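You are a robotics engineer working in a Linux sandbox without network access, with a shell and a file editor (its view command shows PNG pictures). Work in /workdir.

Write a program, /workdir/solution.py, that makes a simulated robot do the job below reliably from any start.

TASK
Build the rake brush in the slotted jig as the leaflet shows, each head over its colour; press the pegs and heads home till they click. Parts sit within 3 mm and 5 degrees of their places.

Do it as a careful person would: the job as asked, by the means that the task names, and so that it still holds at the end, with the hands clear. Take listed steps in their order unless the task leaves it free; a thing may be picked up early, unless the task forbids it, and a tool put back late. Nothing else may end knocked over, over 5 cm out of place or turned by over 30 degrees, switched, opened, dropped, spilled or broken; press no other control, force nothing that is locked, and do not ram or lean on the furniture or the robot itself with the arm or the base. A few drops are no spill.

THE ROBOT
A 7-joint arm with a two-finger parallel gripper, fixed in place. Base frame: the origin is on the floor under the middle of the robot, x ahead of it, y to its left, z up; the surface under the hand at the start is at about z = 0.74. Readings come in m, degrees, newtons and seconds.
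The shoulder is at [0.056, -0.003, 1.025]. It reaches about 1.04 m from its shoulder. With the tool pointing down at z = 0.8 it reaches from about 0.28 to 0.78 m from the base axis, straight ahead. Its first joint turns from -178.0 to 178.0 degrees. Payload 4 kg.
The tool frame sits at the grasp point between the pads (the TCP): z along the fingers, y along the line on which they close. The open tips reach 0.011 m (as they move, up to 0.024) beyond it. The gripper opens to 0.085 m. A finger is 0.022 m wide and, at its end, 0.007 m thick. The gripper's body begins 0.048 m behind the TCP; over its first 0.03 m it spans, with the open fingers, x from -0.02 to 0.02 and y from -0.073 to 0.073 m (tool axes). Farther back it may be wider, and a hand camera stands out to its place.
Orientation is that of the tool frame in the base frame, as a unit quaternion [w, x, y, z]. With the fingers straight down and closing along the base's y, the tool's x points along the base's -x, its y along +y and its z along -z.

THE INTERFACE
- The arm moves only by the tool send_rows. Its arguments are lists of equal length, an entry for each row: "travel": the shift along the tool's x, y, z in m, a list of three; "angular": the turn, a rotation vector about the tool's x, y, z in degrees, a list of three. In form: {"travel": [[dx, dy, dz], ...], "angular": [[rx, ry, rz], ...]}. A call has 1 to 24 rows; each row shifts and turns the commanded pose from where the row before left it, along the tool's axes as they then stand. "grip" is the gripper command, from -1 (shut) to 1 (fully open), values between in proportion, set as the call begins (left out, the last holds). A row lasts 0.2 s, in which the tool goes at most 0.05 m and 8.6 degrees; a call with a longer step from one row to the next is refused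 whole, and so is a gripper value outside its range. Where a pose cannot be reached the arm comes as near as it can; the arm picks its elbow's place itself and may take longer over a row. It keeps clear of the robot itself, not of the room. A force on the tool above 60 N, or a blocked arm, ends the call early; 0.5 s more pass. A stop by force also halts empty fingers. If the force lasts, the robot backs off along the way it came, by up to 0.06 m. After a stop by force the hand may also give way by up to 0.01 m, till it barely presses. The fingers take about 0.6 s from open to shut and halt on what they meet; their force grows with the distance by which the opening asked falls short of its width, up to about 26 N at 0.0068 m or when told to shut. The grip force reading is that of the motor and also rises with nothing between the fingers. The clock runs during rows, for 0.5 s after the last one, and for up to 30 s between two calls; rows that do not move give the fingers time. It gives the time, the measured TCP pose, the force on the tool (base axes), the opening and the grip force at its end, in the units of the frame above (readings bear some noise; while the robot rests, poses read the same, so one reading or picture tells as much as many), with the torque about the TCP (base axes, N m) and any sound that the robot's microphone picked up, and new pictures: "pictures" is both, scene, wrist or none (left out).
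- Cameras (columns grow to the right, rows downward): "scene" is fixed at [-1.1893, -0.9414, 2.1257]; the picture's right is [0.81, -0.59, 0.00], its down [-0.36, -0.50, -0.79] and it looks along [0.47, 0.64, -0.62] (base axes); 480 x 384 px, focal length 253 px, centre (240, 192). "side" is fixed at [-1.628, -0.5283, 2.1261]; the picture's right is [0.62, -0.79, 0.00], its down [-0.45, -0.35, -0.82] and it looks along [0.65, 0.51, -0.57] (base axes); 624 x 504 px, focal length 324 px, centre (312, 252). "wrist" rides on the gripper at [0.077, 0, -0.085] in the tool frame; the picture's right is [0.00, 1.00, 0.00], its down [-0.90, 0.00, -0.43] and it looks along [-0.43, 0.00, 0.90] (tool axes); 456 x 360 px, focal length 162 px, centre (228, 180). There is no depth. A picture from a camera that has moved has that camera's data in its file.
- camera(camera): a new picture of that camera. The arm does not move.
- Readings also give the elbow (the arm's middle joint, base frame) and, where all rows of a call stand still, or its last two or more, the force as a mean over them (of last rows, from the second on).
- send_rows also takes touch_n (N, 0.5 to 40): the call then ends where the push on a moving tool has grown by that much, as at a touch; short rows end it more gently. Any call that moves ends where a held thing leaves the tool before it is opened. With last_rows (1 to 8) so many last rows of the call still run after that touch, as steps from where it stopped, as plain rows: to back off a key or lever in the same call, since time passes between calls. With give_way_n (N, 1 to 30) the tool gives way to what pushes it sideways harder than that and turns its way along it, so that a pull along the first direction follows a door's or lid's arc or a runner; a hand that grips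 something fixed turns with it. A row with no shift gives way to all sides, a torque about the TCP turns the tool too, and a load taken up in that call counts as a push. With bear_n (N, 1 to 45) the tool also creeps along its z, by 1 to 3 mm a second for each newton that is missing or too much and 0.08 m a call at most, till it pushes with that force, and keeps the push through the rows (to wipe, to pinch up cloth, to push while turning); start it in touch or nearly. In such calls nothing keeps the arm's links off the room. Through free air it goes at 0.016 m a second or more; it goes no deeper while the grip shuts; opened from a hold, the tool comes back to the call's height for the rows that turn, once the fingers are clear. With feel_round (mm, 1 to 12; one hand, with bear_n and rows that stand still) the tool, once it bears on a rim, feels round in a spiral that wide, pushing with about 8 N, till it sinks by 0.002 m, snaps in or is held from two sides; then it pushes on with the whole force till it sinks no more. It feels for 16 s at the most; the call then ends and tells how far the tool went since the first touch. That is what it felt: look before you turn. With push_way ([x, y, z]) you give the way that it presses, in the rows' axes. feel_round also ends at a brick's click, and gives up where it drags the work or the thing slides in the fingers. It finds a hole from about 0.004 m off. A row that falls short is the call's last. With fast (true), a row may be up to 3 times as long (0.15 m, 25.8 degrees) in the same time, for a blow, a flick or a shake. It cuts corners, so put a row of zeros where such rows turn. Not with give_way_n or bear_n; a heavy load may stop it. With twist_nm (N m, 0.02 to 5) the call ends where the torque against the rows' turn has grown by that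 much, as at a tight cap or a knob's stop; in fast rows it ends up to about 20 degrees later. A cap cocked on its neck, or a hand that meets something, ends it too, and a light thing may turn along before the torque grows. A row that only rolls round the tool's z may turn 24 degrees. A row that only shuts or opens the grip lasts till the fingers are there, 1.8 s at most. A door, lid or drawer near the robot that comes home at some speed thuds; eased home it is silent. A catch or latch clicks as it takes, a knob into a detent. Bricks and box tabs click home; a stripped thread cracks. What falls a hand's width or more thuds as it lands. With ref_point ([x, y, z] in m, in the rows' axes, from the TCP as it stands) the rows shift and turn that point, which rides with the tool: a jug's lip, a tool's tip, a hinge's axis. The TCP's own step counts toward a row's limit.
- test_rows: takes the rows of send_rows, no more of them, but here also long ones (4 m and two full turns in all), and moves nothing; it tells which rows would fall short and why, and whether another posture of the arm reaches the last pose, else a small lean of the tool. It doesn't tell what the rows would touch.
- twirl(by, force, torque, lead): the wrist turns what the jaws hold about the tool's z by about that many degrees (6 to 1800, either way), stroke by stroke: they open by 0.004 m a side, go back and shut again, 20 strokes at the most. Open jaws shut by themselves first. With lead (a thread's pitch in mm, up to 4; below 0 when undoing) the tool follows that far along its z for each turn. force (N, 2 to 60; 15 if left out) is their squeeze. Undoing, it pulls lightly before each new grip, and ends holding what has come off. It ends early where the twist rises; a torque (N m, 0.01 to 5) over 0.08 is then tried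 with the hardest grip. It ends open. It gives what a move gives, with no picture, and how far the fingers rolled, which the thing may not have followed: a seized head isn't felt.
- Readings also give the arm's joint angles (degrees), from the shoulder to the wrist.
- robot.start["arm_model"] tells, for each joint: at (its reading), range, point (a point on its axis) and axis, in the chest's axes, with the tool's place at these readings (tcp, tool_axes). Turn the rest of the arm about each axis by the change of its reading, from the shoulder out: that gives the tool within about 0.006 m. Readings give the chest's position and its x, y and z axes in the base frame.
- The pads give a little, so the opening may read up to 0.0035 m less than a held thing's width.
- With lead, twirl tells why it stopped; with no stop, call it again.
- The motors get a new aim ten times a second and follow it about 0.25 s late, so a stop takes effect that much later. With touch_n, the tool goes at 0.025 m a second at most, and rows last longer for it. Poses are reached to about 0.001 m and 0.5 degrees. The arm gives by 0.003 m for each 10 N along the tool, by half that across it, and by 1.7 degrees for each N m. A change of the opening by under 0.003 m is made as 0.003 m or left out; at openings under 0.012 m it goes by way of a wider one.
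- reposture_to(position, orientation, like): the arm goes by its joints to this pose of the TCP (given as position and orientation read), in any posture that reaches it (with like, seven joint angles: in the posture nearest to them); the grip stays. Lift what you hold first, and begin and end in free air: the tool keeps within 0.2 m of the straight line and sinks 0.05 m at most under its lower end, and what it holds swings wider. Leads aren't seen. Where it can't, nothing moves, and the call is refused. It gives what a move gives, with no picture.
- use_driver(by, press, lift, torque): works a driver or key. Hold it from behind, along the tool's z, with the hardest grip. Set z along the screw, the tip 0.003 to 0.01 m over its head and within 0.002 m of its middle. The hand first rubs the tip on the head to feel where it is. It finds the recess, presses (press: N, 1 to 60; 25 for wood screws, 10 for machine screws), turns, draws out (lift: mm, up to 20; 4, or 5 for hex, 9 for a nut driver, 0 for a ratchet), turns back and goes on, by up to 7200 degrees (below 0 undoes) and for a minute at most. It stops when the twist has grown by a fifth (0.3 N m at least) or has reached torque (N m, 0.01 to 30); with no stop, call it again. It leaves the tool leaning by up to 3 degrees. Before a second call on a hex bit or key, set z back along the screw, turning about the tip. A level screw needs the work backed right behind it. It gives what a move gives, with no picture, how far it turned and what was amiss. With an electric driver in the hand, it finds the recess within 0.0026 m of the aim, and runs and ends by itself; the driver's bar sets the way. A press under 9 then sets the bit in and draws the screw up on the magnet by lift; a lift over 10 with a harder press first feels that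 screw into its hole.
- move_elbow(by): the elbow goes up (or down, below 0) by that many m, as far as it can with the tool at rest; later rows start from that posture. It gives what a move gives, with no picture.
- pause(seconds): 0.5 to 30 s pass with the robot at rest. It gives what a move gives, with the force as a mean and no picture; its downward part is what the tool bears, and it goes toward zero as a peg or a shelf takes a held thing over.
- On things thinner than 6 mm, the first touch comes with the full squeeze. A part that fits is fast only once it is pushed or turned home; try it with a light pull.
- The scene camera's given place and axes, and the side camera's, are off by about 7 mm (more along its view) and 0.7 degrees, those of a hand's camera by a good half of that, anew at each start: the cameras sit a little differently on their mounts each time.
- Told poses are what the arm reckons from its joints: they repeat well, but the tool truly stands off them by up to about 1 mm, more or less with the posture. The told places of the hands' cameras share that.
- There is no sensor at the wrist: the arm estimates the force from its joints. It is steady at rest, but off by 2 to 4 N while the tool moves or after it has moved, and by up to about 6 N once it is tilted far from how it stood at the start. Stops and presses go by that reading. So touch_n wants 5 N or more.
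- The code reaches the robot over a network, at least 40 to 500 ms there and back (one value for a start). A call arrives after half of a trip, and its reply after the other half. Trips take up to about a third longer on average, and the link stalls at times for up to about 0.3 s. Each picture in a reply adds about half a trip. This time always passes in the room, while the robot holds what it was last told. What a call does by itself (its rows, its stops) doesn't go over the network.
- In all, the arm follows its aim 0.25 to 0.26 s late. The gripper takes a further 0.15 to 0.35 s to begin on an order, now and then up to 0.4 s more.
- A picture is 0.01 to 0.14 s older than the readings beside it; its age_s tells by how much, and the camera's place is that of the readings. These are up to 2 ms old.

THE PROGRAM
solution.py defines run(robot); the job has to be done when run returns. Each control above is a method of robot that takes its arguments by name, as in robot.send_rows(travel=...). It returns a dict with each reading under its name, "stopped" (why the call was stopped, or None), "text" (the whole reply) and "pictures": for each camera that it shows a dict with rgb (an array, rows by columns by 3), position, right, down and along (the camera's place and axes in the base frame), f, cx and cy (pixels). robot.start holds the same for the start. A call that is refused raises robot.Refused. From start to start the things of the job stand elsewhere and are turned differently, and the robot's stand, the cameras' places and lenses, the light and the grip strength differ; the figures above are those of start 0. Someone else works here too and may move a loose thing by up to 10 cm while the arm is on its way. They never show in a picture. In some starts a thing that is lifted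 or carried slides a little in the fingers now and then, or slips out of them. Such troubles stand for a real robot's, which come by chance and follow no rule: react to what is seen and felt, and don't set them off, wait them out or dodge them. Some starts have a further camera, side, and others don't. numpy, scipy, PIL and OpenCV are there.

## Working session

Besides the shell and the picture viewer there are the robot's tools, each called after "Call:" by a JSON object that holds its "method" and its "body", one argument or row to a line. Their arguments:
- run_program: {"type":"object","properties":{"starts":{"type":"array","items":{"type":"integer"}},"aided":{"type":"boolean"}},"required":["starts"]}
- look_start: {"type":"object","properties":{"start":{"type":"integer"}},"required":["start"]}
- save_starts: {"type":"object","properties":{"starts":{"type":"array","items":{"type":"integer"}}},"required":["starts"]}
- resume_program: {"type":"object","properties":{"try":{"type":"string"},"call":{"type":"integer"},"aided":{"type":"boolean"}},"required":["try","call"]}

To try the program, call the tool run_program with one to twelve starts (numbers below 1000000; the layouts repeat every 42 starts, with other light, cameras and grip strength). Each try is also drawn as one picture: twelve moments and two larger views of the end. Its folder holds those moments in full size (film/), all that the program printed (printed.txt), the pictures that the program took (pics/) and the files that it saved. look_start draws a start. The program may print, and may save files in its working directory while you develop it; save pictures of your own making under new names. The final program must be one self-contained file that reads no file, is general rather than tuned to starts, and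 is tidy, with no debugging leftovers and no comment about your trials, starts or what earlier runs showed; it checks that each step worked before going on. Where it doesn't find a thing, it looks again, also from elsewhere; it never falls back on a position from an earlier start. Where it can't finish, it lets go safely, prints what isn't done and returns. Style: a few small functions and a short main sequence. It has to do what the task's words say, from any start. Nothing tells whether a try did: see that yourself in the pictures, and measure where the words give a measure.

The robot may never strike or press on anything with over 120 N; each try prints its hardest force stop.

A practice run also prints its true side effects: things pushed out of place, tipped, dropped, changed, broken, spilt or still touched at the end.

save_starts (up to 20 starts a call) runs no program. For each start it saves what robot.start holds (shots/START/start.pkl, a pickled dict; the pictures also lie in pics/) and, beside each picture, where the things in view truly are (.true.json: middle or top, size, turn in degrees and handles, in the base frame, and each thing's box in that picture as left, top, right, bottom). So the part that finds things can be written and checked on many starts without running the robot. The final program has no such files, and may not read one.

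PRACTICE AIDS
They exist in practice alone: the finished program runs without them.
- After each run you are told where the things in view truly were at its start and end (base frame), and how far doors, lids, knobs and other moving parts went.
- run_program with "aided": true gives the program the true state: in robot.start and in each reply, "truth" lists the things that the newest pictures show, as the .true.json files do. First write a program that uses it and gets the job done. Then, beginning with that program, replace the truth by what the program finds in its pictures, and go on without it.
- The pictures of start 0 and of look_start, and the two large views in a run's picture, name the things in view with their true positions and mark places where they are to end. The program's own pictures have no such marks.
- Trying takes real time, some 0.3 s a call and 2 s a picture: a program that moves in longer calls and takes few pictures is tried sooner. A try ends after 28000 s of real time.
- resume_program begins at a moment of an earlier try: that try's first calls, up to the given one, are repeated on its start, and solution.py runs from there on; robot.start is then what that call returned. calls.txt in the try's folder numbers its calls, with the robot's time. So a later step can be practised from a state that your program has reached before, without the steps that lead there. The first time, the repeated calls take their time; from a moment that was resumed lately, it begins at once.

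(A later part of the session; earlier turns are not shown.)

```bash
cd /workdir; grep -v '^   #' runs/048_start135/log.txt | grep -v '  find' | grep -v '    fit ' | grep -v leaflet | grep -v located | cut -c1-130
```

```text
== mount peg
  pick cost 2.8 w13/30 [-124.0, -56.0, 27.0] z [ 0.02  0.71 -0.71] goal [0.0, -66.0, 113.0] put z [ 0.35  0.61 -0.71]
  INJECT [0.     0.0053 0.0004]
  caught False
  enter False calls 17 off [2.6, -0.7, 15.6]
!! mount the peg didn't go in
== mount peg
  pick cost 2.8 w13/30 [-125.0, -53.0, 27.0] z [ 0.02  0.71 -0.71] goal [0.0, -66.0, 113.0] put z [ 0.35  0.61 -0.71]
  INJECT [ 0.     -0.0053  0.0004]
  caught True
  enter True calls 68 off [0.1, -7.0, 4.2]
  press peg
== mount peg
  pick cost 3.9 w13/30 [-116.0, 263.0, 29.0] z [-0.   -0.38 -0.92] goal [0.0, 66.0, 113.0] put z [ 0.46 -0.8  -0.38]
  INJECT [ 0.     -0.0071  0.0007]
  caught False
  enter False calls 19 off [-1.5, 0.2, 9.7]
!! mount the peg didn't go in
== mount peg
== make room for peg
  plan_parking True 0.7s
  pick cost 0.9 w13/30 [-119.0, 246.0, 26.0] z [-0.    0.01 -1.  ] goal [-140.0, 120.0, 7.0] put z [-0.13 -0.   -0.99]
== mount peg
  pick cost 4.6 w13/30 [-98.0, 121.0, 29.0] z [-0.38 -0.   -0.92] goal [0.0, 66.0, 113.0] put z [ 0.46 -0.8  -0.38]
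  INJECT [0.     0.0036 0.0002]
  caught True
  enter True calls 13 off [0.1, 2.5, 7.0]
  press peg
== mount hemp head
  pick cost 3.3 w18/35 [-82.0, -162.0, 28.0] z [-0.17 -0.47 -0.87] goal [0.0, -44.0, 153.0] put z [-0.   -0.87 -0.5 ]
  INJECT [0.    0.    0.004]
  enter True calls 49 off [-2.1, -2.1, 7.5]
  caught False
!! mount the hemp head didn't go in
== mount hemp head
  pick cost 2.5 w18/35 [-73.0, -152.0, 29.0] z [-0.13 -0.36 -0.92] goal [0.0, -44.0, 153.0] put z [-0.   -0.92 -0.38]
  INJECT [0.    0.    0.009]
  enter True calls 5 off [-0.0, -0.0, -0.3]
!! mount the hemp head didn't go in
== mount hemp head
== make room for hemp head
  plan_parking True 1.2s
  pick cost 0.7 w18/35 [-80.0, -171.0, 27.0] z [ 0.04  0.12 -0.99] goal [-154.0, 0.0, 10.0] put z [ 0.13 -0.   -0.99]
== mount hemp head
  pick cost 3.5 w18/35 [-122.0, -18.0, 30.0] z [-0.38  0.01 -0.92] goal [0.0, -44.0, 153.0] put z [-0.   -0.92 -0.38]
!! pick something is in the way at the hemp head
== mount hemp head
  pick cost 3.6 w18/35 [-126.0, -66.0, 30.0] z [-0.38  0.04 -0.92] goal [0.0, -44.0, 153.0] put z [-0.   -0.92 -0.38]
!! pick something is in the way at the hemp head
== mount hemp head
== make room for hemp head
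  plan_parking True 0.9s
  pick cost 0.5 w18/35 [-135.0, -105.0, 28.0] z [-0.  0. -1.] goal [-154.0, -60.0, 10.0] put z [ 0. -0. -1.]
!! pick something is in the way at the hemp head
== mount hemp head
== make room for hemp head
  plan_parking True 1.2s
  pick cost 0.5 w18/35 [-138.0, -117.0, 28.0] z [-0.  0. -1.] goal [-154.0, -90.0, 10.0] put z [-0. -0. -1.]
!! pick something is in the way at the hemp head
== mount hemp head
== make room for hemp head
== mount hemp head
  pick cost 2.4 w18/35 [-168.0, -123.0, 29.0] z [-0.38  0.   -0.92] goal [0.0, -44.0, 153.0] put z [-0.   -0.92 -0.38]
!! pick something is in the way at the hemp head
== mount hemp head
  pick cost 2.7 w18/29 [-180.0, -123.0, 29.0] z [-0.38  0.02 -0.92] goal [0.0, -44.0, 153.0] put z [-0.   -0.92 -0.38]
  INJECT [0.    0.    0.003]
  enter True calls 5 off [0.4, -0.0, 0.0]
!! mount the hemp head didn't go in
== mount hemp head
== make room for hemp head
  plan_parking True 1.4s
  pick cost 0.8 w18/29 [-181.0, -122.0, 27.0] z [ 0.13 -0.01 -0.99] goal [-154.0, 0.0, 10.0] put z [ 0.13 -0.   -0.99]
!! pick something is in the way at the hemp head
== mount hemp head
== make room for hemp head
  plan_parking True 1.7s
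  pick cost 0.6 w18/35 [-188.0, -171.0, 27.0] z [-0.12  0.04 -0.99] goal [-154.0, -120.0, 10.0] put z [-0.13 -0.   -0.99]
== mount hemp head
  pick cost 2.6 w18/29 [-132.0, -190.0, 29.0] z [-0.3  -0.23 -0.92] goal [0.0, -44.0, 153.0] put z [-0.   -0.92 -0.38]
  INJECT [0.    0.    0.006]
  enter True calls 5 off [-0.2, -0.0, 0.3]
!! mount the hemp head didn't go in
== mount hemp head
  pick cost 2.8 w18/29 [-132.0, -185.0, 28.0] z [-0.39 -0.31 -0.87] goal [0.0, -44.0, 153.0] put z [-0.   -0.87 -0.5 ]
!! pick something is in the way at the hemp head
== mount heather head
  pick cost 3.2 w18/35 [-28.0, -223.0, 29.0] z [ 0.08  0.37 -0.92] goal [0.0, -22.0, 153.0] put z [-0.   -0.92 -0.38]
  INJECT [-0.    -0.    -0.003]
  enter True calls 5 off [0.0, -0.1, -0.1]
!! mount the heather head didn't go in
== mount heather head
  pick cost 3.4 w18/29 [-28.0, -223.0, 29.0] z [ 0.09  0.37 -0.92] goal [0.0, -22.0, 153.0] put z [-0.   -0.92 -0.38]
  enter True calls 5 off [-0.2, -0.1, -0.1]
!! mount the heather head didn't go in
== mount heather head
== make room for heather head
  plan_parking True 0.9s
  pick cost 0.9 w18/35 [-31.0, -232.0, 26.0] z [ 0.  0. -1.] goal [-154.0, 0.0, 10.0] put z [ 0. -0. -1.]
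== mount heather head
  pick cost 3.8 w18/35 [-121.0, -1.0, 29.0] z [-0.38  0.   -0.92] goal [0.0, -22.0, 153.0] put z [-0.   -0.92 -0.38]
  enter True calls 5 off [0.0, 0.1, 0.3]
!! mount the heather head didn't go in
== mount heather head
  pick cost 3.4 w18/35 [-121.0, -1.0, 29.0] z [-0.38  0.01 -0.92] goal [0.0, -22.0, 153.0] put z [-0.   -0.92 -0.38]
  enter True calls 5 off [0.1, 0.4, 0.1]
!! mount the heather head didn't go in
== mount heather head
== make room for heather head
  plan_parking True 1.2s
  pick cost 0.4 w18/35 [-123.0, 1.0, 28.0] z [-0.  0. -1.] goal [-154.0, 0.0, 10.0] put z [-0. -0. -1.]
== mount heather head
  pick cost 3.8 w18/35 [-124.0, 0.0, 29.0] z [-0.38  0.   -0.92] goal [0.0, -22.0, 153.0] put z [-0.   -0.92 -0.38]
  enter True calls 5 off [0.3, -0.0, -0.1]
!! mount the heather head didn't go in
== mount heather head
  pick cost 3.4 w18/35 [-123.0, 3.0, 29.0] z [-0.38 -0.   -0.92] goal [0.0, -22.0, 153.0] put z [-0.   -0.92 -0.38]
  enter True calls 6 off [-0.1, -0.3, -0.3]
!! mount the heather head didn't go in
== mount heather head
== make room for heather head
  plan_parking True 1.3s
  pick cost 0.5 w18/35 [-125.0, 3.0, 28.0] z [-0.  0. -1.] goal [-154.0, 0.0, 10.0] put z [ 0. -0. -1.]
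== mount heather head
  pick cost 3.8 w18/35 [-121.0, 1.0, 29.0] z [-0.38  0.01 -0.92] goal [0.0, -22.0, 153.0] put z [-0.   -0.92 -0.38]
  enter True calls 5 off [0.1, -0.3, -0.1]
!! mount the heather head didn't go in
== mount heather head
  pick cost 3.5 w18/35 [-123.0, 2.0, 29.0] z [-0.38  0.01 -0.92] goal [0.0, -22.0, 153.0] put z [-0.   -0.92 -0.38]
  enter True calls 5 off [0.1, -0.0, -0.1]
!! mount the heather head didn't go in
== mount heather head
== make room for heather head
  plan_parking True 0.8s
  pick cost 0.4 w18/35 [-123.0, 3.0, 28.0] z [-0.  0. -1.] goal [-154.0, 0.0, 10.0] put z [-0. -0. -1.]
== mount heather head
  pick cost 3.8 w18/35 [-121.0, 1.0, 29.0] z [-0.38  0.   -0.92] goal [0.0, -22.0, 153.0] put z [-0.   -0.92 -0.38]
  enter True calls 5 off [0.1, -0.1, -0.1]
!! mount the heather head didn't go in
== mount heather head
  pick cost 3.4 w18/35 [-122.0, 1.0, 29.0] z [-0.38  0.   -0.92] goal [0.0, -22.0, 153.0] put z [-0.   -0.92 -0.38]
  enter True calls 5 off [-0.2, -0.5, -0.2]
!! mount the heather head didn't go in
== mount rush head
  pick cost 3.7 w18/35 [-97.0, -217.0, 29.0] z [-0.18  0.34 -0.92] goal [0.0, 0.0, 153.0] put z [-0.   -0.92 -0.38]
  enter True calls 5 off [0.3, -0.0, -0.2]
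!! mount the rush head didn't go in
== mount rush head
  pick cost 3.7 w18/35 [-98.0, -218.0, 29.0] z [-0.18  0.34 -0.92] goal [0.0, 0.0, 153.0] put z [-0.   -0.92 -0.38]
  enter True calls 5 off [0.1, 0.4, -0.0]
!! mount the rush head didn't go in
== mount rush head
== make room for rush head
  plan_parking True 2.0s
  pick cost 0.8 w18/35 [-91.0, -231.0, 27.0] z [-0.06  0.12 -0.99] goal [-90.0, -124.0, 10.0] put z [ 0.   -0.13 -0.99]
== mount rush head
== make room for rush head
  plan_parking True 2.7s
  pick cost 1.1 w18/29 [-83.0, -87.0, 49.0] z [-0.01 -0.26 -0.97] goal [-90.0, -124.0, 10.0] put z [ 0.    0.38 -0.92]
!! pick something is in the way at the rush head
== mount rush head
== make room for rush head
  plan_parking True 1.8s
  pick cost 1.1 w18/35 [-84.0, -86.0, 44.0] z [ 0.04 -0.5  -0.87] goal [-90.0, -124.0, 10.0] put z [ 0.    0.13 -0.99]
!! pick something is in the way at the rush head
== mount rush head
== make room for rush head
  plan_parking True 1.2s
  pick cost 1.2 w18/35 [-85.0, -85.0, 43.0] z [ 0.08 -0.49 -0.87] goal [-90.0, -124.0, 10.0] put z [ 0.    0.13 -0.99]
!! pick something is in the way at the rush head
== mount rush head
== make room for rush head
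  plan_parking True 1.6s
  pick cost 1.0 w18/35 [-83.0, -89.0, 49.0] z [-0.02 -0.09 -1.  ] goal [-90.0, -124.0, 10.0] put z [ 0.    0.5  -0.87]
!! pick something is in the way at the rush head
== mount rush head
== make room for rush head
== mount rush head
== make room for rush head
  plan_parking True 1.9s
  pick cost 0.9 w18/35 [-81.0, -136.0, 43.0] z [ 0.01 -0.47 -0.88] goal [-120.0, -124.0, 10.0] put z [ 0.    0.13 -0.99]
!! pick something is in the way at the rush head
== mount rush head
== make room for rush head
  plan_parking True 2.0s
  pick cost 1.5 w18/35 [-81.0, -133.0, 43.0] z [ 0.12 -0.63 -0.76] goal [-90.0, -56.0, 10.0] put z [-0. -0. -1.]
!! pick something is in the way at the rush head
== mount rush head
== make room for rush head
  plan_parking True 1.7s
  pick cost 0.8 w18/35 [-80.0, -135.0, 44.0] z [ 0.01 -0.5  -0.87] goal [-120.0, -124.0, 10.0] put z [ 0.    0.13 -0.99]
!! pick something is in the way at the rush head
== mount rush head
== make room for rush head
  plan_parking True 2.7s
  pick cost 0.8 w18/35 [-80.0, -134.0, 44.0] z [ 0.03 -0.51 -0.86] goal [-120.0, -124.0, 10.0] put z [ 0.    0.13 -0.99]
!! pick something is in the way at the rush head
== mount rush head
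== make room for rush head
  plan_parking True 2.0s
  pick cost 0.6 w18/35 [-71.0, -204.0, 26.0] z [-0. -0. -1.] goal [-184.0, -60.0, 10.0] put z [-0. -0. -1.]
!! pick something is in the way at the flax head
== mount rush head
== make room for rush head
  plan_parking True 1.8s
  pick cost 0.6 w18/35 [-68.0, -200.0, 26.0] z [-0. -0. -1.] goal [-184.0, -60.0, 10.0] put z [-0. -0. -1.]
!! pick something is in the way at the flax head
== mount pine head
  pick cost 3.4 w18/35 [-182.0, -250.0, 25.0] z [ 0.54 -0.58 -0.61] goal [0.0, 22.0, 153.0] put z [ 0.61 -0.   -0.79]
!! pick something is in the way at the pine head
== mount pine head
  pick cost 3.4 w18/35 [-182.0, -249.0, 25.0] z [ 0.55 -0.58 -0.61] goal [0.0, 22.0, 153.0] put z [ 0.61 -0.   -0.79]
!! pick something is in the way at the pine head
== mount pine head
== make room for pine head
  plan_parking True 1.2s
  pick cost 1.1 w18/35 [-174.0, -258.0, 26.0] z [-0.  0. -1.] goal [-184.0, -60.0, 10.0] put z [-0. -0. -1.]
!! pick something is in the way at the pine head
== mount pine head
== make room for pine head
  plan_parking True 0.9s
  pick cost 1.1 w18/35 [-174.0, -258.0, 26.0] z [-0.  0. -1.] goal [-184.0, -60.0, 10.0] put z [ 0. -0. -1.]
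!! pick something is in the way at the pine head
== mount pine head
== make room for pine head
  plan_parking True 1.1s
  pick cost 0.6 w18/35 [-121.0, -251.0, 26.0] z [-0. -0. -1.] goal [-184.0, -60.0, 10.0] put z [-0. -0. -1.]
!! pick something is in the way at the hemp head
== mount pine head
== make room for pine head
  plan_parking True 1.8s
  pick cost 0.6 w18/35 [-121.0, -251.0, 26.0] z [-0. -0. -1.] goal [-184.0, -60.0, 10.0] put z [-0. -0. -1.]
!! pick something is in the way at the hemp head
== mount pine head
== make room for pine head
== mount pine head
  pick cost 3.4 w18/35 [-159.0, -155.0, 28.0] z [ 0.47 -0.17 -0.87] goal [0.0, 22.0, 153.0] put z [-0.   -0.87 -0.5 ]
!! pick something is in the way at the pine head
== mount pine head
  pick cost 3.4 w18/35 [-159.0, -155.0, 28.0] z [ 0.47 -0.18 -0.87] goal [0.0, 22.0, 153.0] put z [-0.   -0.87 -0.5 ]
!! pick something is in the way at the pine head
== mount pine head
== make room for pine head
  plan_parking True 0.9s
  pick cost 0.8 w18/35 [-130.0, -166.0, 27.0] z [-0.12  0.05 -0.99] goal [-120.0, -56.0, 10.0] put z [-0.   -0.13 -0.99]
!! pick something is in the way at the pine head
== mount pine head
== make room for pine head
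  plan_parking True 1.1s
  pick cost 0.8 w18/35 [-130.0, -166.0, 27.0] z [-0.12  0.05 -0.99] goal [-120.0, -56.0, 10.0] put z [-0.   -0.13 -0.99]
!! pick something is in the way at the pine head
== mount pine head
== make room for pine head
== mount pine head
  pick cost 3.4 w18/35 [-159.0, -155.0, 28.0] z [ 0.46 -0.19 -0.87] goal [0.0, 22.0, 153.0] put z [-0.   -0.87 -0.5 ]
!! pick something is in the way at the pine head
== mount pine head
  pick cost 3.4 w18/35 [-159.0, -155.0, 28.0] z [ 0.47 -0.18 -0.87] goal [0.0, 22.0, 153.0] put z [-0.   -0.87 -0.5 ]
!! pick something is in the way at the pine head
== mount flax head
== make room for flax head
  plan_parking True 1.4s
  pick cost 0.6 w18/29 [-28.0, -151.0, 30.0] z [ 0.11  0.23 -0.97] goal [-120.0, 56.0, 10.0] put z [ 0.    0.26 -0.97]
== mount flax head
  pick cost 2.4 w18/35 [-130.0, 96.0, 27.0] z [-0.   -0.71 -0.71] goal [0.0, 44.0, 153.0] put z [-0.   -0.71 -0.71]
  enter True calls 5 off [-0.0, 0.1, -0.1]
!! mount the flax head didn't go in
== mount flax head
  pick cost 2.3 w18/35 [-129.0, 96.0, 27.0] z [-0.01 -0.71 -0.71] goal [0.0, 44.0, 153.0] put z [-0.   -0.71 -0.71]
  enter True calls 6 off [-0.4, -0.2, 0.4]
!! mount the flax head didn't go in
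== mount flax head
== make room for flax head
  plan_parking True 1.3s
  pick cost 0.6 w18/35 [-130.0, 87.0, 26.0] z [ 0.  0. -1.] goal [-154.0, 90.0, 10.0] put z [ 0. -0. -1.]
== mount flax head
  pick cost 3.3 w18/35 [-122.0, 90.0, 29.0] z [-0.38  0.   -0.92] goal [0.0, 44.0, 153.0] put z [-0.   -0.92 -0.38]
  enter True calls 5 off [0.2, 0.2, -0.1]
!! mount the flax head didn't go in
== mount flax head
  pick cost 3.7 w18/35 [-122.0, 87.0, 29.0] z [-0.38  0.   -0.92] goal [0.0, 44.0, 153.0] put z [-0.   -0.92 -0.38]
  enter True calls 6 off [0.3, -0.1, -0.1]
!! mount the flax head didn't go in
== mount flax head
== make room for flax head
  plan_parking True 1.7s
  pick cost 0.4 w18/35 [-124.0, 87.0, 28.0] z [ 0.  0. -1.] goal [-154.0, 90.0, 10.0] put z [-0. -0. -1.]
== mount flax head
  pick cost 3.4 w18/35 [-122.0, 90.0, 29.0] z [-0.38  0.   -0.92] goal [0.0, 44.0, 153.0] put z [-0.   -0.92 -0.38]
  enter True calls 5 off [-0.3, -0.2, 0.0]
!! mount the flax head didn't go in
== mount flax head
  pick cost 3.7 w18/35 [-122.0, 91.0, 29.0] z [-0.38 -0.   -0.92] goal [0.0, 44.0, 153.0] put z [-0.   -0.92 -0.38]
  enter True calls 5 off [0.0, -0.0, 0.0]
!! mount the flax head didn't go in
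== mount flax head
== make room for flax head
  plan_parking True 1.3s
  pick cost 0.4 w18/35 [-124.0, 92.0, 28.0] z [ 0. -0. -1.] goal [-154.0, 90.0, 10.0] put z [-0. -0. -1.]
== mount flax head
  pick cost 4.0 w18/35 [-122.0, 90.0, 29.0] z [-0.38  0.   -0.92] goal [0.0, 44.0, 153.0] put z [-0.   -0.92 -0.38]
  enter True calls 5 off [0.3, -0.0, 0.4]
!! mount the flax head didn't go in
== mount flax head
  pick cost 3.7 w18/35 [-121.0, 90.0, 29.0] z [-0.38  0.   -0.92] goal [0.0, 44.0, 153.0] put z [-0.   -0.92 -0.38]
  enter True calls 5 off [0.1, 0.3, -0.6]
!! mount the flax head didn't go in
== mount flax head
== make room for flax head
  plan_parking True 1.2s
  pick cost 0.4 w18/35 [-124.0, 91.0, 28.0] z [ 0. -0. -1.] goal [-154.0, 90.0, 10.0] put z [ 0. -0. -1.]
== mount flax head
  pick cost 3.4 w18/35 [-121.0, 90.0, 29.0] z [-0.38  0.   -0.92] goal [0.0, 44.0, 153.0] put z [-0.   -0.92 -0.38]
  enter True calls 5 off [0.1, 0.1, -0.4]
!! mount the flax head didn't go in
```

```bash
cd /workdir/dev; cat src/60_steps.py
```

```text
# ---------------------------------------------------------------- handling the parts

def pick(bench, part, plan, rough=False):
    """Takes the part as planned and lifts it; gives its pose in the tool frame."""
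    arm = bench.arm
    part.attempts += 1
    arm.grip(plan.gape)
    arm.travel(raised(plan.pick, HOVER), plan.pick_posture, bench.solids())
    if arm.lower(plan.pick) > 0.003:
        raise Trouble(f"something is in the way at the {part.kind.name}")
    arm.grip(0)
    part.racked = False
    if not (0.003 < arm.opening < plan.width + 0.009 if rough else abs(arm.opening + 0.001 - plan.width) < 0.0035):
        arm.grip(plan.gape)
        raise Trouble(f"the fingers missed the {part.kind.name}")
    off = inv(arm.tool) @ plan.pick
    hold = nudged([off[0, 3], 0, off[2, 3], 0, off[0, 2], 0]) @ plan.hold
    arm.load, bench.held = placed(hold, part.kind.solids), (part, plan)
    arm.line(raised(arm.aim, HOVER))
    return hold


def let_go(bench):
    """Eases the push, opens the fingers and draws them back."""
    arm = bench.arm
    arm.line(arm.tool)
    arm.load, bench.held = [], None
    arm.grip(max(arm.opening + LOOSE, 0.015))
    arm.line(arm.aim @ pose(p=-0.04 * Z))
    arm.line(raised(arm.aim, 0.04))


def lay_down(bench, put, posture):
    arm = bench.arm
    arm.travel(raised(put, HOVER), posture, bench.solids(bench.held[0]))
    arm.lower(put)
    let_go(bench)


def shove(bench, start, posture, stroke):
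    """Pushes something along the mat with the shut finger tips."""
    arm, back = bench.arm, pose(p=-0.08 * Z)
    arm.grip(0)
    arm.travel(start @ back, posture, bench.solids())
    if arm.lower(start) < 0.003:
        arm.line(shifted(start, stroke), step=0.003, touch_n=12)
        arm.line(raised(start, 0.002))
    arm.line(start @ back)
    arm.grip(FULL_OPENING)


def push(arm, floor, most, steady=0.0):
    """Presses down in small steps till a click, the floor's height or that force; tells whether something resists.

    With "steady" above 0 it works against the arm's drifting aside.
    """
    clicks, idle, start, force = arm.clicks, arm.reading["contact_force"][2], arm.tool[:3, 3], 0
    while arm.clicks == clicks and force < most and arm.tool[2, 3] > floor and arm.aim[2, 3] > floor - 0.025:
        step = steady * (start - arm.tool[:3, 3]) * (1, 1, 0) - 0.002 * Z
        force = arm.line(shifted(arm.aim, step), step=0.0015)["contact_force"][2] - idle
    return arm.tool[2, 3] - arm.aim[2, 3] > 0.002


def spiral(pitch, radius):
    """Level shifts along a spiral, about one pitch apart."""
    radii = pitch * np.sqrt(np.arange(np.pi * (radius / pitch) ** 2) / np.pi)
    return radii[:, None] * (turn(Z, 360 * radii / pitch) @ X)


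def caught(arm, lift):
    """Whether the held part is fast on the brush: lifted by so much, it then can't be moved aside."""
    start = arm.tool
    lifted = raised(start, lift)
    arm.line(lifted)
    fast = bool(arm.line(lifted @ pose(p=0.014 * Y), touch_n=8)["stopped"])
    arm.line(lifted)
    if fast:
        arm.lower(start)
    return fast


def enter(arm, put, kind):
    """Lowers the tool toward "put", where the held part is to be let go; tells whether it went into its hole.

    On the rim it feels round for the hole, lightly, as the part may turn in the fingers. The brush has play and
    follows a sliding push, so at each spot the tool also lifts off and comes down anew.
    """
    def aim_at(shift, rise):
        arm.line(shifted(put, shift + (arm.tool[2, 3] + rise - put[2, 3]) * Z))
        return arm.tool[2, 3] < level - 0.0011

    arm.lower(raised(put, kind.entry - kind.release + 0.006))
    shifts = [shift for shift in spiral(0.0019, 0.0075) if abs(shift @ put[:3, 1]) < 0.0036]
    tried, searched, level = 0, False, arm.tool[2, 3]
    while arm.tool[2, 3] > put[2, 3] + kind.inside - kind.release:
        if tried == len(shifts):
            return False
        sank = aim_at(shifts[tried], -0.003)
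        if tried and not sank:
            aim_at(shifts[tried], 0.002)
            sank, searched = aim_at(shifts[tried], -0.005), True
        if sank and tried:
            put = shifted(put, (arm.tool - put)[:3, 3] * (1, 1, 0))
        if sank or not tried:
            level = arm.tool[2, 3]
        tried = 0 if sank else tried + 1
    arm.lower(put, step=0.003)
    return caught(arm, 0.003) if searched and kind is PEG else True


def insert(bench, part, plan):
    """Brings the part over its place and lowers it in, as far as it goes while it is held."""
    arm, kind, clicks = bench.arm, part.kind, bench.arm.clicks
    put = plan.goal @ inv(pick(bench, part, plan))
    arm.travel(raised(put, kind.entry - kind.release + 0.02), plan.put_posture, bench.solids(part))
    is_in = enter(arm, put, kind)
    if kind in HEADS:  # A head that stays high and loose sits askew, and would only jam under a push.
        is_in = (arm.tool[2, 3] < put[2, 3] + 0.0075 or caught(arm, 0.016)) and push(arm, put[2, 3] - 0.004, 20)
        is_in = arm.clicks > clicks or is_in and caught(arm, 0.016)
    elif is_in and kind is not STOCK:
        is_in = push(arm, put[2, 3] - 0.004, 8) or arm.clicks > clicks
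    if not is_in:
        raise Trouble(f"the {kind.name} didn't go in")
    part.seated = arm.clicks > clicks or kind in (CANE, YOKE) and arm.tool[2, 3] < put[2, 3] + 0.003
    part.pose, part.mounted = part.home, True
    let_go(bench)


def press_home(bench, part):
    """Presses on the part's top with the shut finger tips, till it clicks or stands firm at the right height."""
    arm, kind, clicks = bench.arm, part.kind, bench.arm.clicks
    slant, side, spin = choices((0, 15, 30), range(0, 360, 90), (90, 270))
    R = turn(Z, side) @ turn(Y, slant) @ turn(Z, spin - side) @ DOWN
    arm.grip(0)
    left = []
    for y in (-PEG_PLACE, PEG_PLACE) if kind is YOKE else (0,):
        top = apply(part.home, (0, y, kind.length))
        goals = pose(R, top) @ pose(p=-tip_reach(0) * Z)
        tight = room_for(raised(goals, 0.007), 0, bench.solids(part))
        bench.go(raised(goals, 0.06), slant / 10 + side % 180 / 90 + tight)
        goal = pose(arm.aim[:3, :3], top) @ pose(p=-tip_reach(0) * Z)
        arm.lower(goal, 6)
        firm = push(arm, goal[2, 3] - 0.005, 30 if kind in (PEG, *HEADS) else 8, steady=0.6)
        left.append(arm.tool[2, 3] - goal[2, 3] - np.abs(arm.tool[2, :2]) @ (0.0065, 0.007) if firm else -1)
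        arm.line(raised(arm.tool, 0.05))
    part.seated = arm.clicks > clicks or np.abs(left).max() < 0.003
    if not part.seated and max(left) < 0:
        part.pose, part.mounted = None, False
        raise Lost(f"the {kind.name} isn't in its place")
    if not part.seated:
        raise Trouble(f"the {kind.name} doesn't go home")


def get_clear(bench):
    """Puts back whatever the fingers hold, and lifts and opens them."""
    arm = bench.arm
    if arm.opening < 0.003:
        arm.load, bench.held = [], None
    arm.line(raised(arm.tool, 0.06 if bench.held else 0.03))
    if bench.held:
        plan = bench.held[1]
        lay_down(bench, plan.pick, plan.pick_posture)
    arm.grip(FULL_OPENING)


# ---------------------------------------------------------------- the job

def built_before(bench, part):
    """The solids that the brush will have gained by this part's turn."""
    earlier = bench.parts[:bench.parts.index(part)]
    return [s for other in earlier if not other.mounted for s in placed(other.home, other.kind.solids)]


def neighbours(bench, part, reach):
    """The loose parts that come within that reach of this one, or of the space just over it; the nearest first."""
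    balls, lifts = balls_in(part.solids()), pose(p=np.outer((0.006, 0.015, 0.03), Z))
    gaps = {other: clearance(lifts, balls, other.solids(), 1.0).min() for other in bench.loose() if other is not part}
    return sorted((other for other in gaps if gaps[other] < reach), key=gaps.get)


def lying_on(bench, part):
    return [other for other in neighbours(bench, part, -0.001)
            if middle_of(other.kind, other.pose)[2] > middle_of(part.kind, part.pose)[2] + 0.004]


def awkward(bench, part):
    """Whether the part had better be laid down afresh before it is mounted."""
    tipped = part.kind is PEG and part.pose[2, 2] > 0.1 and not part.parked
    return not part.racked and (tipped or part.attempts > 1 or lying_on(bench, part) or propped(part.kind, part.pose))


def make_room(bench, part):
    """Moves the part to a better spot or, failing that, one that lies on it or next to it; gives the one moved."""
    for other in lying_on(bench, part) or [part] + neighbours(bench, part, 0.05):
        if other is not part:
            locate(bench, other)
        plan = other.attempts < 4 and plan_parking(bench.arm, other, bench.solids(other), built_before(bench, other))
        if plan:
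            put = plan.goal @ inv(pick(bench, other, plan, rough=True))
            other.pose, other.attempts, other.parked = plan.goal, 0, True
            lay_down(bench, put, plan.put_posture)
            return other
    part.attempts = 0
    plan = plan_nudge(bench, part) or plan_shove(bench.arm, part, bench.solids(part))
    if not plan:
        raise Trouble(f"the fingers can't get at the {part.kind.name}")
    shove(bench, *plan)
    look_over(bench)
    return None


def clear_from_jig(bench, part):
    """Moves a part that the growing brush would shut in; tells whether that is settled."""
    if part.pose is None or norm(middle_of(part.kind, part.pose)[:2] / (0.16, 0.19)) > 1:
        return True
    if plan_mounting(bench.arm, part, part.pose, bench.solids(part) + built_before(bench, part), 5):
        return True
    locate(bench, part)
    return make_room(bench, part) is part


def mount(bench, part):
    """Puts the part in its place, or does a step toward that; tells whether it is in."""
    if not part.mounted and not part.racked:
        try:
            locate(bench, part)
        except Lost:  # It may have fallen into its place; pressing there will tell.
            part.pose, part.mounted = part.home, True
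    if not part.mounted:
        plan = not awkward(bench, part) and plan_mounting(bench.arm, part, part.pose, bench.solids(part), 7)
        if not plan:
            make_room(bench, part)
            return False
        insert(bench, part, plan)
    if not part.seated:
        press_home(bench, part)
    return True


def persist(step, bench, part, tries):
    """Repeats a step till it is done, with a fresh look over the mat after any trouble; tells whether it is."""
    upset = False
    while tries > 0:
        tries -= 1
        try:
            get_clear(bench)
            if upset:
                look_over(bench)
            upset = False
            if step(bench, part):
                return True
        except (Trouble, bench.arm.robot.Refused) as trouble:
            print(f"Trying again: {trouble}.")
            upset, tries = True, tries - 3 * isinstance(trouble, Lost)
    return False


def build(bench):
    return all(part.seated or persist(mount, bench, part, 16) for part in bench.parts)


def withdraw(bench, _):
    bench.go(pose(turn(Z, range(0, 360, 30)) @ DOWN, (-0.15, 0, 0.32)), 0)
    return True


def run(robot):
    bench = Bench(robot)
    try:
        pictures, heads = survey(bench)
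    except Trouble as trouble:
        print(f"Nothing is built: {trouble}.")
        return
    bench.parts = ([Part(STOCK)] + [Part(CANE, y, hole) for y, hole in zip(ROW, CANE_HOLES)] + [Part(YOKE)]
                   + [Part(PEG, y) for y in (-PEG_PLACE, PEG_PLACE)] + [Part(kind, y) for kind, y in zip(heads, ROW)])
    find_parts(bench, pictures)
    for part in bench.loose()[1:]:
        persist(clear_from_jig, bench, part, 5)
    if build(bench) and bench.arm.pops:
        for part in bench.parts:
            part.seated = part.kind in (STOCK, CANE, YOKE)
        build(bench)
    persist(withdraw, bench, None, 2)
    undone = [part.kind.name for part in bench.parts if not part.seated]
    print(f"Not in place: {', '.join(undone)}." if undone else "The brush is built.")
```

```bash
cd /workdir/dev; cat src/30_arm.py; cat build.sh; cat debug.py
```

```text
# ---------------------------------------------------------------- the arm

DETOURS = choices((0, -0.05, 0.05), (0, -0.08, 0.08), np.arange(0, 0.42, 0.03)).T


class Kinematics:
    """Forward and inverse kinematics, for many postures at once."""

    def __init__(self, start, base, offsets=0):
        model = start["arm_model"]
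        chest = base @ pose(np.array(start["chest axes"]).T, start["chest position"])
        self.base = base
        self.at = np.radians(model["at"]) - offsets
        self.low, self.high = np.radians(model["range"]).T
        self.points = apply(chest, model["point"])
        self.axes = unit(np.array(model["axis"]) @ chest[:3, :3].T)
        self.tool = chest @ pose(Rotation.from_matrix(np.array(model["tool_axes"]).T).as_matrix(), model["tcp"])

    def forward(self, q):
        """The tool's poses, and a point on each joint's axis with that axis."""
        R, p = np.tile(np.eye(3), (len(q), 1, 1)), np.zeros((len(q), 3))
        points, axes = [], []
        for point, axis, angle in zip(self.points, self.axes, (q - self.at).T):
            points.append(R @ point + p)
            axes.append(R @ axis)
            R = R @ Rotation.from_rotvec(angle[:, None] * axis).as_matrix()
            p = points[-1] - R @ point
        return pose(R, p) @ self.tool, np.stack(points, 1), np.stack(axes, 1)

    def errors(self, q, offsets):
        """What takes the told poses at these postures to the true ones, if the joints read off by the offsets."""
        return self.forward(q + offsets)[0] @ inv(self.forward(q)[0])

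    def solve(self, goals, q, rounds=30, upright=0.1):
        """Postures for the goals from the first guesses q, and which of them arrive."""
        low, high = self.low + np.radians(6), self.high - np.radians(6)
        q = np.clip(q, low, high)
        for i in range(rounds):
            T, points, axes = self.forward(q)
            twist = Rotation.from_matrix(goals[..., :3, :3] @ T[:, :3, :3].transpose(0, 2, 1)).as_rotvec()
            error = np.hstack([goals[..., :3, 3] - T[:, :3, 3], 0.3 * twist])
            J = np.concatenate([np.cross(axes, T[:, None, :3, 3] - points), 0.3 * axes], 2)
            ease = -0.15 * ((2 * q - low - high) / (high - low)) ** 7
            ease[:, 2] -= upright * q[:, 2]
            ease *= i < rounds - 8
            rest = error - np.einsum("nj,njk->nk", ease, J)
            step = ease + (J @ np.linalg.solve(J.transpose(0, 2, 1) @ J + 2e-4 * np.eye(6), rest[..., None]))[..., 0]
            q = np.clip(q + step / np.maximum(1, np.abs(step).max(1, keepdims=True) / 0.4), low, high)
        return q, norm(error, axis=1) < 0.001

    def strain(self, q):
        """Grows as a posture nears a joint's limit, a stretched elbow or a straight wrist."""
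        room = np.degrees(np.minimum(q - self.low, self.high - q))
        room[:, 3] = np.minimum(room[:, 3], np.degrees(q[:, 3]) - 15)
        straight = np.exp(-(np.degrees(q[:, 5]) / 18) ** 2)
        return 3 * np.exp(-np.maximum(room, 0) / 8).sum(1) + straight + 0.5 * q[:, 2] ** 2 + 0.1 * q[:, 4] ** 2

    def spare(self, goals):
        """How much farther the arm could reach than to these goals."""
        return ARM_LENGTH - norm(goals[:, :3, 3] - HAND_LENGTH * goals[:, :3, 2] - self.points[1], axis=1)

    def stretch(self, goals):
        """A quick guess at the strain of reaching far out; infinite for goals out of reach."""
        spare = self.spare(goals)
        return np.where(spare > 0.01, 3 * np.exp(-np.abs(spare) / 0.015), np.inf)

    def postures(self, goals, near, calm=0.0):
        """For each goal the easiest posture and its cost (infinite if none); "calm" prices swings of the wrist."""
        wrist = apply(inv(self.base), goals[:, :3, 3] - HAND_LENGTH * goals[:, :3, 2])
        seeds = np.radians([(0, 35, 0, 85, j5, j6, j7) for j5, j6 in ((0, 60), (100, 60), (-100, 60), (0, -50))
                            for j7 in (-110, 0, 110)])
        near = np.broadcast_to(near, (len(goals), 7))[:, None]
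        q = np.concatenate([np.tile(seeds, (len(goals), 1, 1)), near], 1)
        q[:, :-1, 0] = np.arctan2(wrist[:, 1:2], wrist[:, :1] - 0.06)
        each = q.shape[1]
        q, arrives = self.solve(np.repeat(goals, each, 0), q.reshape(-1, 7))
        way = np.abs(q - np.repeat(near[:, 0], each, 0))
        cost = self.strain(q) + 0.25 * way.max(1) + calm * np.maximum(way[:, [2, 4, 5]].sum(1) - 2, 0)
        cost = np.where(arrives & (np.abs(q[:, 2]) < 1.6), cost, np.inf).reshape(-1, each)
        best = cost.argmin(1) + each * np.arange(len(goals))
        return q[best], cost.min(1)

    def cheapest(self, goals, costs, near):
        """The number of the goal that is best by its cost and its strain, and its posture; None if none is in reach."""
        costs = costs + self.stretch(goals)
        for batch in np.split(np.argsort(costs)[:np.isfinite(costs).sum()], (24, 120, 400)):
            if len(batch):
                postures, strain = self.postures(goals[batch], near)
                best = np.argmin(costs[batch] + strain)
                if np.isfinite(strain[best]):
                    return batch[best], postures[best]
        return None

    def gaps(self, q, balls, solids):
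        """For each posture, the least gap that the hand with its load, and the forearm, keep."""
        T, points, _ = self.forward(q)
        forearm = pose(p=np.linspace(points[:, 3], points[:, 5], 8).reshape(-1, 3))
        return np.minimum(clearance(T, balls, solids),
                          clearance(forearm, np.array([[0, 0, 0, 0.05]]), solids).reshape(8, -1).min(0))


class Arm:
    """The robot, with its readings and moves given in the bench frame."""

    def __init__(self, robot):
        self.robot, self.reading = robot, robot.start
        self.load, self.clicks, self.pops = [], 0, 0
        self.rebase(np.eye(4))

    def rebase(self, bench, offsets=0):
        self.base, self.offsets = inv(bench), offsets
        self.kinematics = Kinematics(self.robot.start, self.base, offsets)
        self.note({**self.reading, "heard": None})
        self.aim = self.tool

    def frame(self, q):
        """What takes poses told at this posture into the bench frame."""
        return self.kinematics.errors(q[None] - self.offsets, self.offsets)[0] @ self.base

    def note(self, reading):
        w, x, y, z = reading["orientation"]
        self.reading, self.opening, self.q = reading, reading["width"], np.radians(reading["joint angles"])
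        self.tool = self.frame(self.q) @ pose(Rotation.from_quat([x, y, z, w]).as_matrix(), reading["position"])
        self.clicks += "snap" in str(reading.get("heard"))
        self.pops += "pop" in str(reading.get("heard"))
        return reading

    def balls(self):
        return np.vstack([hand_balls(self.opening), balls_in(self.load)])

    def rest(self, rows, **options):
        return self.note(self.robot.send_rows(travel=[[0, 0, 0]] * rows, angular=[[0, 0, 0]] * rows, **options))

    def grip(self, opening):
        return self.rest(1, grip=float(np.clip(2 * opening / FULL_OPENING - 1, -1, 1)))

    def line(self, goal, step=0.02, **options):
        """Moves the tool straight to the goal. Rows start from the commanded pose, kept in self.aim."""
        shift = goal[:3, 3] - self.aim[:3, 3]
        twist = Rotation.from_matrix(self.aim[:3, :3].T @ goal[:3, :3]).as_rotvec()
        count = int(np.clip(np.ceil(max(norm(shift) / step, np.degrees(norm(twist)) / 5)), 1, 24))
        axes = self.aim[:3, :3] @ Rotation.from_rotvec(np.outer(np.arange(count) / count, twist)).as_matrix()
        reading = self.note(self.robot.send_rows(travel=(shift @ axes / count).tolist(),
                                                 angular=[(np.degrees(twist) / count).tolist()] * count, **options))
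        left = unit(shift) @ (goal[:3, 3] - self.tool[:3, 3]) if reading["stopped"] else 0
        self.aim = shifted(goal, -left * unit(shift))
        if self.load and self.opening < 0.003:
            raise Trouble("a part slipped out of the fingers")
        return reading

    def lower(self, goal, force=7, step=0.02):
        """Goes gently down to the goal, or to a touch; gives the height that is left."""
        self.line(goal, step, touch_n=force)
        return self.tool[2, 3] - goal[2, 3]

    def route(self, q, detour):
        """Postures on the straight way to q, shifted aside and kept above its lower end by the detour."""
        count = int(np.ceil(np.abs(q - self.q).max() / np.radians(50)))
        share = np.linspace(0, 1, count + 1)[:, None]
        vias = self.q + share * (q - self.q)
        tools = self.kinematics.forward(vias)[0]
        line = tools[0, :3, 3] + share * (tools[-1, :3, 3] - tools[0, :3, 3])
        lifts = np.maximum(line[:, 2].min() + detour[2] - line[:, 2], 0)
        tools[:, :3, 3] = line + detour * (1, 1, 0) + np.outer(lifts, Z)
        pulled, arrives = self.kinematics.solve(tools, vias, rounds=16, upright=0)
        vias[:, 1] -= np.sign(vias[:, 1]) * lifts / 0.6
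        vias[arrives] = pulled[arrives]
        wanted = norm(tools[:, :3, 3] - line, axis=1) > 0.005
        wanted[1:-1] = True
        return np.vstack([vias[wanted], q])

    def travel(self, goal, posture, solids):
        """Goes through free air to the goal, in about this posture; it keeps low, and a load away from the edge."""
        (q,), _ = self.kinematics.solve(goal[None], posture[None], upright=0.02)
        ends, balls = np.array([self.q, q]), self.balls()
        tools = self.kinematics.forward(ends)[0]
        if norm(tools[1] - goal) > 0.01:
            raise Trouble("a pose is out of reach")
        near = [clearance(tools, balls, [s]).min() < 0.004 for s in solids]
        groups = [[s for s, n in zip(solids, near) if not n]] + [[s] for s, n in zip(solids, near) if n]
        at_ends = [self.kinematics.gaps(ends, balls, group) for group in groups]
        by_the_edge = np.maximum(TABLE_EDGE + 0.05 - tools[:, 0, 3].min() + DETOURS @ (-1, 0, 0.25), 0)
        for detour in DETOURS[np.argsort(np.abs(DETOURS) @ (2.1, 2.2, 1) + 8 * by_the_edge * bool(self.load))]:
            route = self.route(q, detour)
            path = np.linspace(np.vstack([self.q, route[:-1]]), route, 14)[1:].reshape(-1, 7)
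            away = norm(self.kinematics.forward(path)[0][:, None, :3, 3] - tools[:, :3, 3], axis=2)
            more = 0.05 * np.maximum(away - 0.04, 0)
            needed = [np.min(np.minimum(gap - 0.001, gap / 3) + more, 1).clip(max=0.015) for gap in at_ends]
            if all(np.all(self.kinematics.gaps(path, balls, group) >= n) for group, n in zip(groups, needed)):
                for via in route:
                    self.swing(via)
                return
        raise Trouble("no free way for the arm")

    def swing(self, q, splits=4):
        """Turns the joints to the posture q; a swing that is refused is tried in two halves."""
        aim = self.kinematics.forward(q[None])[0][0]
        tool = inv(self.frame(q)) @ aim
        x, y, z, w = Rotation.from_matrix(tool[:3, :3]).as_quat()
        try:
            self.note(self.robot.reposture_to(position=tool[:3, 3].tolist(), orientation=[w, x, y, z],
                                              like=np.degrees(q).tolist()))
        except self.robot.Refused as refusal:
            if not splits:
                raise Trouble(f"the arm refused a move: {refusal}")
            self.swing((self.q + q) / 2, splits - 1)
            return self.swing(q, splits - 1)
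        self.aim = self.tool if self.reading["stopped"] else aim
        if self.reading["stopped"]:
            raise Trouble(f"the arm was stopped: {self.reading['stopped']}")
#!/bin/bash
# build.sh [extra.py ...] : concatenates src/*.py (and extras) into solution.py and dev/sol.py
cd /workdir/dev
cat src/*.py > sol.py
cat sol.py "$@" > ../solution.py
python -m py_compile ../solution.py && wc -l ../solution.py

# ======== DEBUG HOOKS (practice only)
import pickle, time, traceback
LOG=open('log.txt','w'); TRUTH={'all':[], 'last':[]}; DUMP=[]
def log(*a):
    print(*a,file=LOG,flush=True)
def mm(v,d=1): return np.round(np.array(v)*1000,d).tolist()
def tname(kind): return {'stock':'brush stock','cane':'short cane','yoke':'brush yoke','peg':'locking peg'}.get(kind.name) or kind.name.replace(' head',' brush head')
def truth_err(arm,kind,where):
    L=[t for t in TRUTH['last'] if t['name']==tname(kind)]
    if not L or where is None: return 'no truth'
    m=middle_of(kind,where); t=min(L,key=lambda t:norm(apply(arm.base,t['centre'])-m))
    return 'true-est %s tilt %.0f/%.0f'%(mm(apply(arm.base,t['centre'])-m),t['tilt'],angle_between(where[:3,2],Z))
class Spy:
    def __init__(s,robot): s.r=robot; s.start=robot.start; s.Refused=robot.Refused; s.n=0; s.arm=None
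    def __getattr__(s,name):
        def call(**k):
            try: r=getattr(s.r,name)(**k)
            except s.Refused as e: log('   REFUSED',name,str(e)[:150]); raise
            s.n+=1
            if r.get('truth'): TRUTH['last']=r['truth']
            base=s.arm.frame(np.radians(r['joint angles'])) if s.arm and 'joint angles' in r else np.eye(4)
            o={a:round(b,2) if isinstance(b,float) else b for a,b in k.items() if a not in('travel','angular','position','orientation','like','push_way','pictures')}
            extra={a:r[a] for a in r if a not in s.start and not a.startswith(('joints allow','mean','truth','stop')) and r[a]}
            if 'position' in r: log('   #%d t%.0f'%(s.n,r['time']),name[:4],o or '',mm(apply(base,r['position'])),'w%.1f'%(r['width']*1000),np.round(base[:3,:3]@r['contact_force'],1).tolist(),(r['stopped'] or '').replace('the force on the tool changed by as much as was asked','TOUCH')[:90],extra or '')
            return r
        return call
def hook(name,before=None,after=None):
    f=globals()[name]
    def g(*a,**k):
        if before: before(*a,**k)
        t0=time.process_time()
        try: r=f(*a,**k)
        except Trouble as e:
            if not hasattr(e,'seen'): log('!!',name,e); e.seen=1
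            raise
        if after: after(r,time.process_time()-t0,*a,**k)
        return r
    globals()[name]=g
_B=Bench.__init__
def _init(self,robot):
    global BENCH
    _B(self,robot); robot.arm=self.arm; BENCH=self
Bench.__init__=_init
_P=Bench.picture
def _pic(self):
    p=_P(self); r=self.arm.reading
    DUMP.append(dict(n=self.arm.robot.n,shot=r['pictures']['wrist'],opening=self.arm.opening,q=self.arm.q,offsets=self.arm.offsets,base=self.arm.base,eye=self.eye,tool=self.arm.tool,truth=r.get('truth'),load=[tuple(x) for x in self.arm.load],fixed=[tuple(x) for x in self.fixed],parts=[(x.kind.name,x.pose,x.mounted) for x in self.parts]))
    return p
Bench.picture=_pic
def peek(tag,kind,where):
    if BENCH.arm.robot.start.get('truth') is not None:
        BENCH.picture(); DUMP[-1].update(tag=tag,kind=kind.name,where=where); log('  ',tag,kind.name,truth_err(BENCH.arm,kind,where))
hook('calibrate',after=lambda r,t,*a:log('calib' if len(a[0])>8 else 'guess',round(r[3],2),np.degrees(r[2]).round(2),mm(r[0][:3,3]),'yaw %.2f'%np.degrees(np.arctan2(r[0][1,0],r[0][0,0])),mm(r[1][:3,3]),'%.1fs'%t))
hook('find_leaflet',after=lambda r,t,*a:log('leaflet',mm(r[:3,3])))
hook('read_label',after=lambda r,t,*a:log('label',[k.name for k in r]))
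hook('find',after=lambda r,t,kind,*a:log('  find',kind.name,round(r[1],2),mm(middle_of(kind,r[0]),0),'%.1fs'%t))
hook('locate',after=lambda r,t,b,p:log('  located',p.kind.name,mm(middle_of(p.kind,p.pose),0),truth_err(b.arm,p.kind,p.pose),'%.1fs'%t))
hook('fit_lying',after=lambda r,t,kind,*a:log('    fit',kind.name,round(r[1],2),mm(middle_of(kind,r[0]),0)))
hook('mount',before=lambda b,p:log('== mount',p.kind.name),after=lambda r,t,b,p:r and peek('mounted',p.kind,p.home))
hook("pick",before=lambda b,p,pl,**k:log('  pick cost %.1f w%.0f/%.0f'%(pl.cost,pl.width*1000,pl.gape*1000),mm(pl.pick[:3,3],0),'z',pl.pick[:3,2].round(2),'goal',mm(pl.goal[:3,3],0),'put z',(pl.goal@inv(pl.hold))[:3,2].round(2)),after=lambda r,t,b,p,pl,**k:peek('held',p.kind,b.arm.tool@r))
hook('make_room',before=lambda b,p:log('== make room for',p.kind.name),after=lambda r,t,b,p:EVENTS.append(r.kind.name[:4] if r else 'SHOVE'))
hook('let_go',before=lambda b:b.held and peek('before release',b.held[0].kind,b.arm.tool@b.arm.load[0].pose@inv(b.held[0].kind.solids[0].pose)))
_L=Arm.lower
def _lower(self,goal,*a,**k):
    b=BENCH
    if b.held and not getattr(b,'hovered',None) is b.held:
        b.hovered=b.held; peek('hover',b.held[0].kind,self.tool@self.load[0].pose@inv(b.held[0].kind.solids[0].pose))
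    return _L(self,goal,*a,**k)
Arm.lower=_lower
hook('press_home',before=lambda b,p:log('  press',p.kind.name))
hook('plan_parking',after=lambda r,t,*a:log('  plan_parking',bool(r),'%.1fs'%t))
EVENTS=[]
_run=run
def run(robot):
    spy=Spy(robot)
    try: _run(spy)
    except Exception as e: log(traceback.format_exc()); print('EXC',repr(e)[:200])
    print('calls',spy.n,'t %.0f'%BENCH.arm.reading['time'],'mounted',sum(p.mounted for p in BENCH.parts),'clicks',BENCH.arm.clicks,'parked',*EVENTS,'cpu %.0f'%time.process_time())
    for e in DUMP: e['frame']=BENCH.arm.frame(e['q'])
    pickle.dump(dict(dump=DUMP,start={k:v for k,v in robot.start.items() if k not in('pictures',)}),open('dump.pkl','wb'))
def _ent(r,t,arm,put,rim):
    n=arm.robot.n-ENT[-1]; log('  enter',r,'calls',n,'off',mm((arm.tool-put)[:3,3]))
    if n>10: EVENTS.append('[%s %d %s]'%(BENCH.held[0].kind.name[:4],n,mm((arm.tool-put)[:2,3],0)))
hook('enter',before=lambda *a:ENT.append(BENCH.arm.robot.n),after=_ent)
ENT=[]
```

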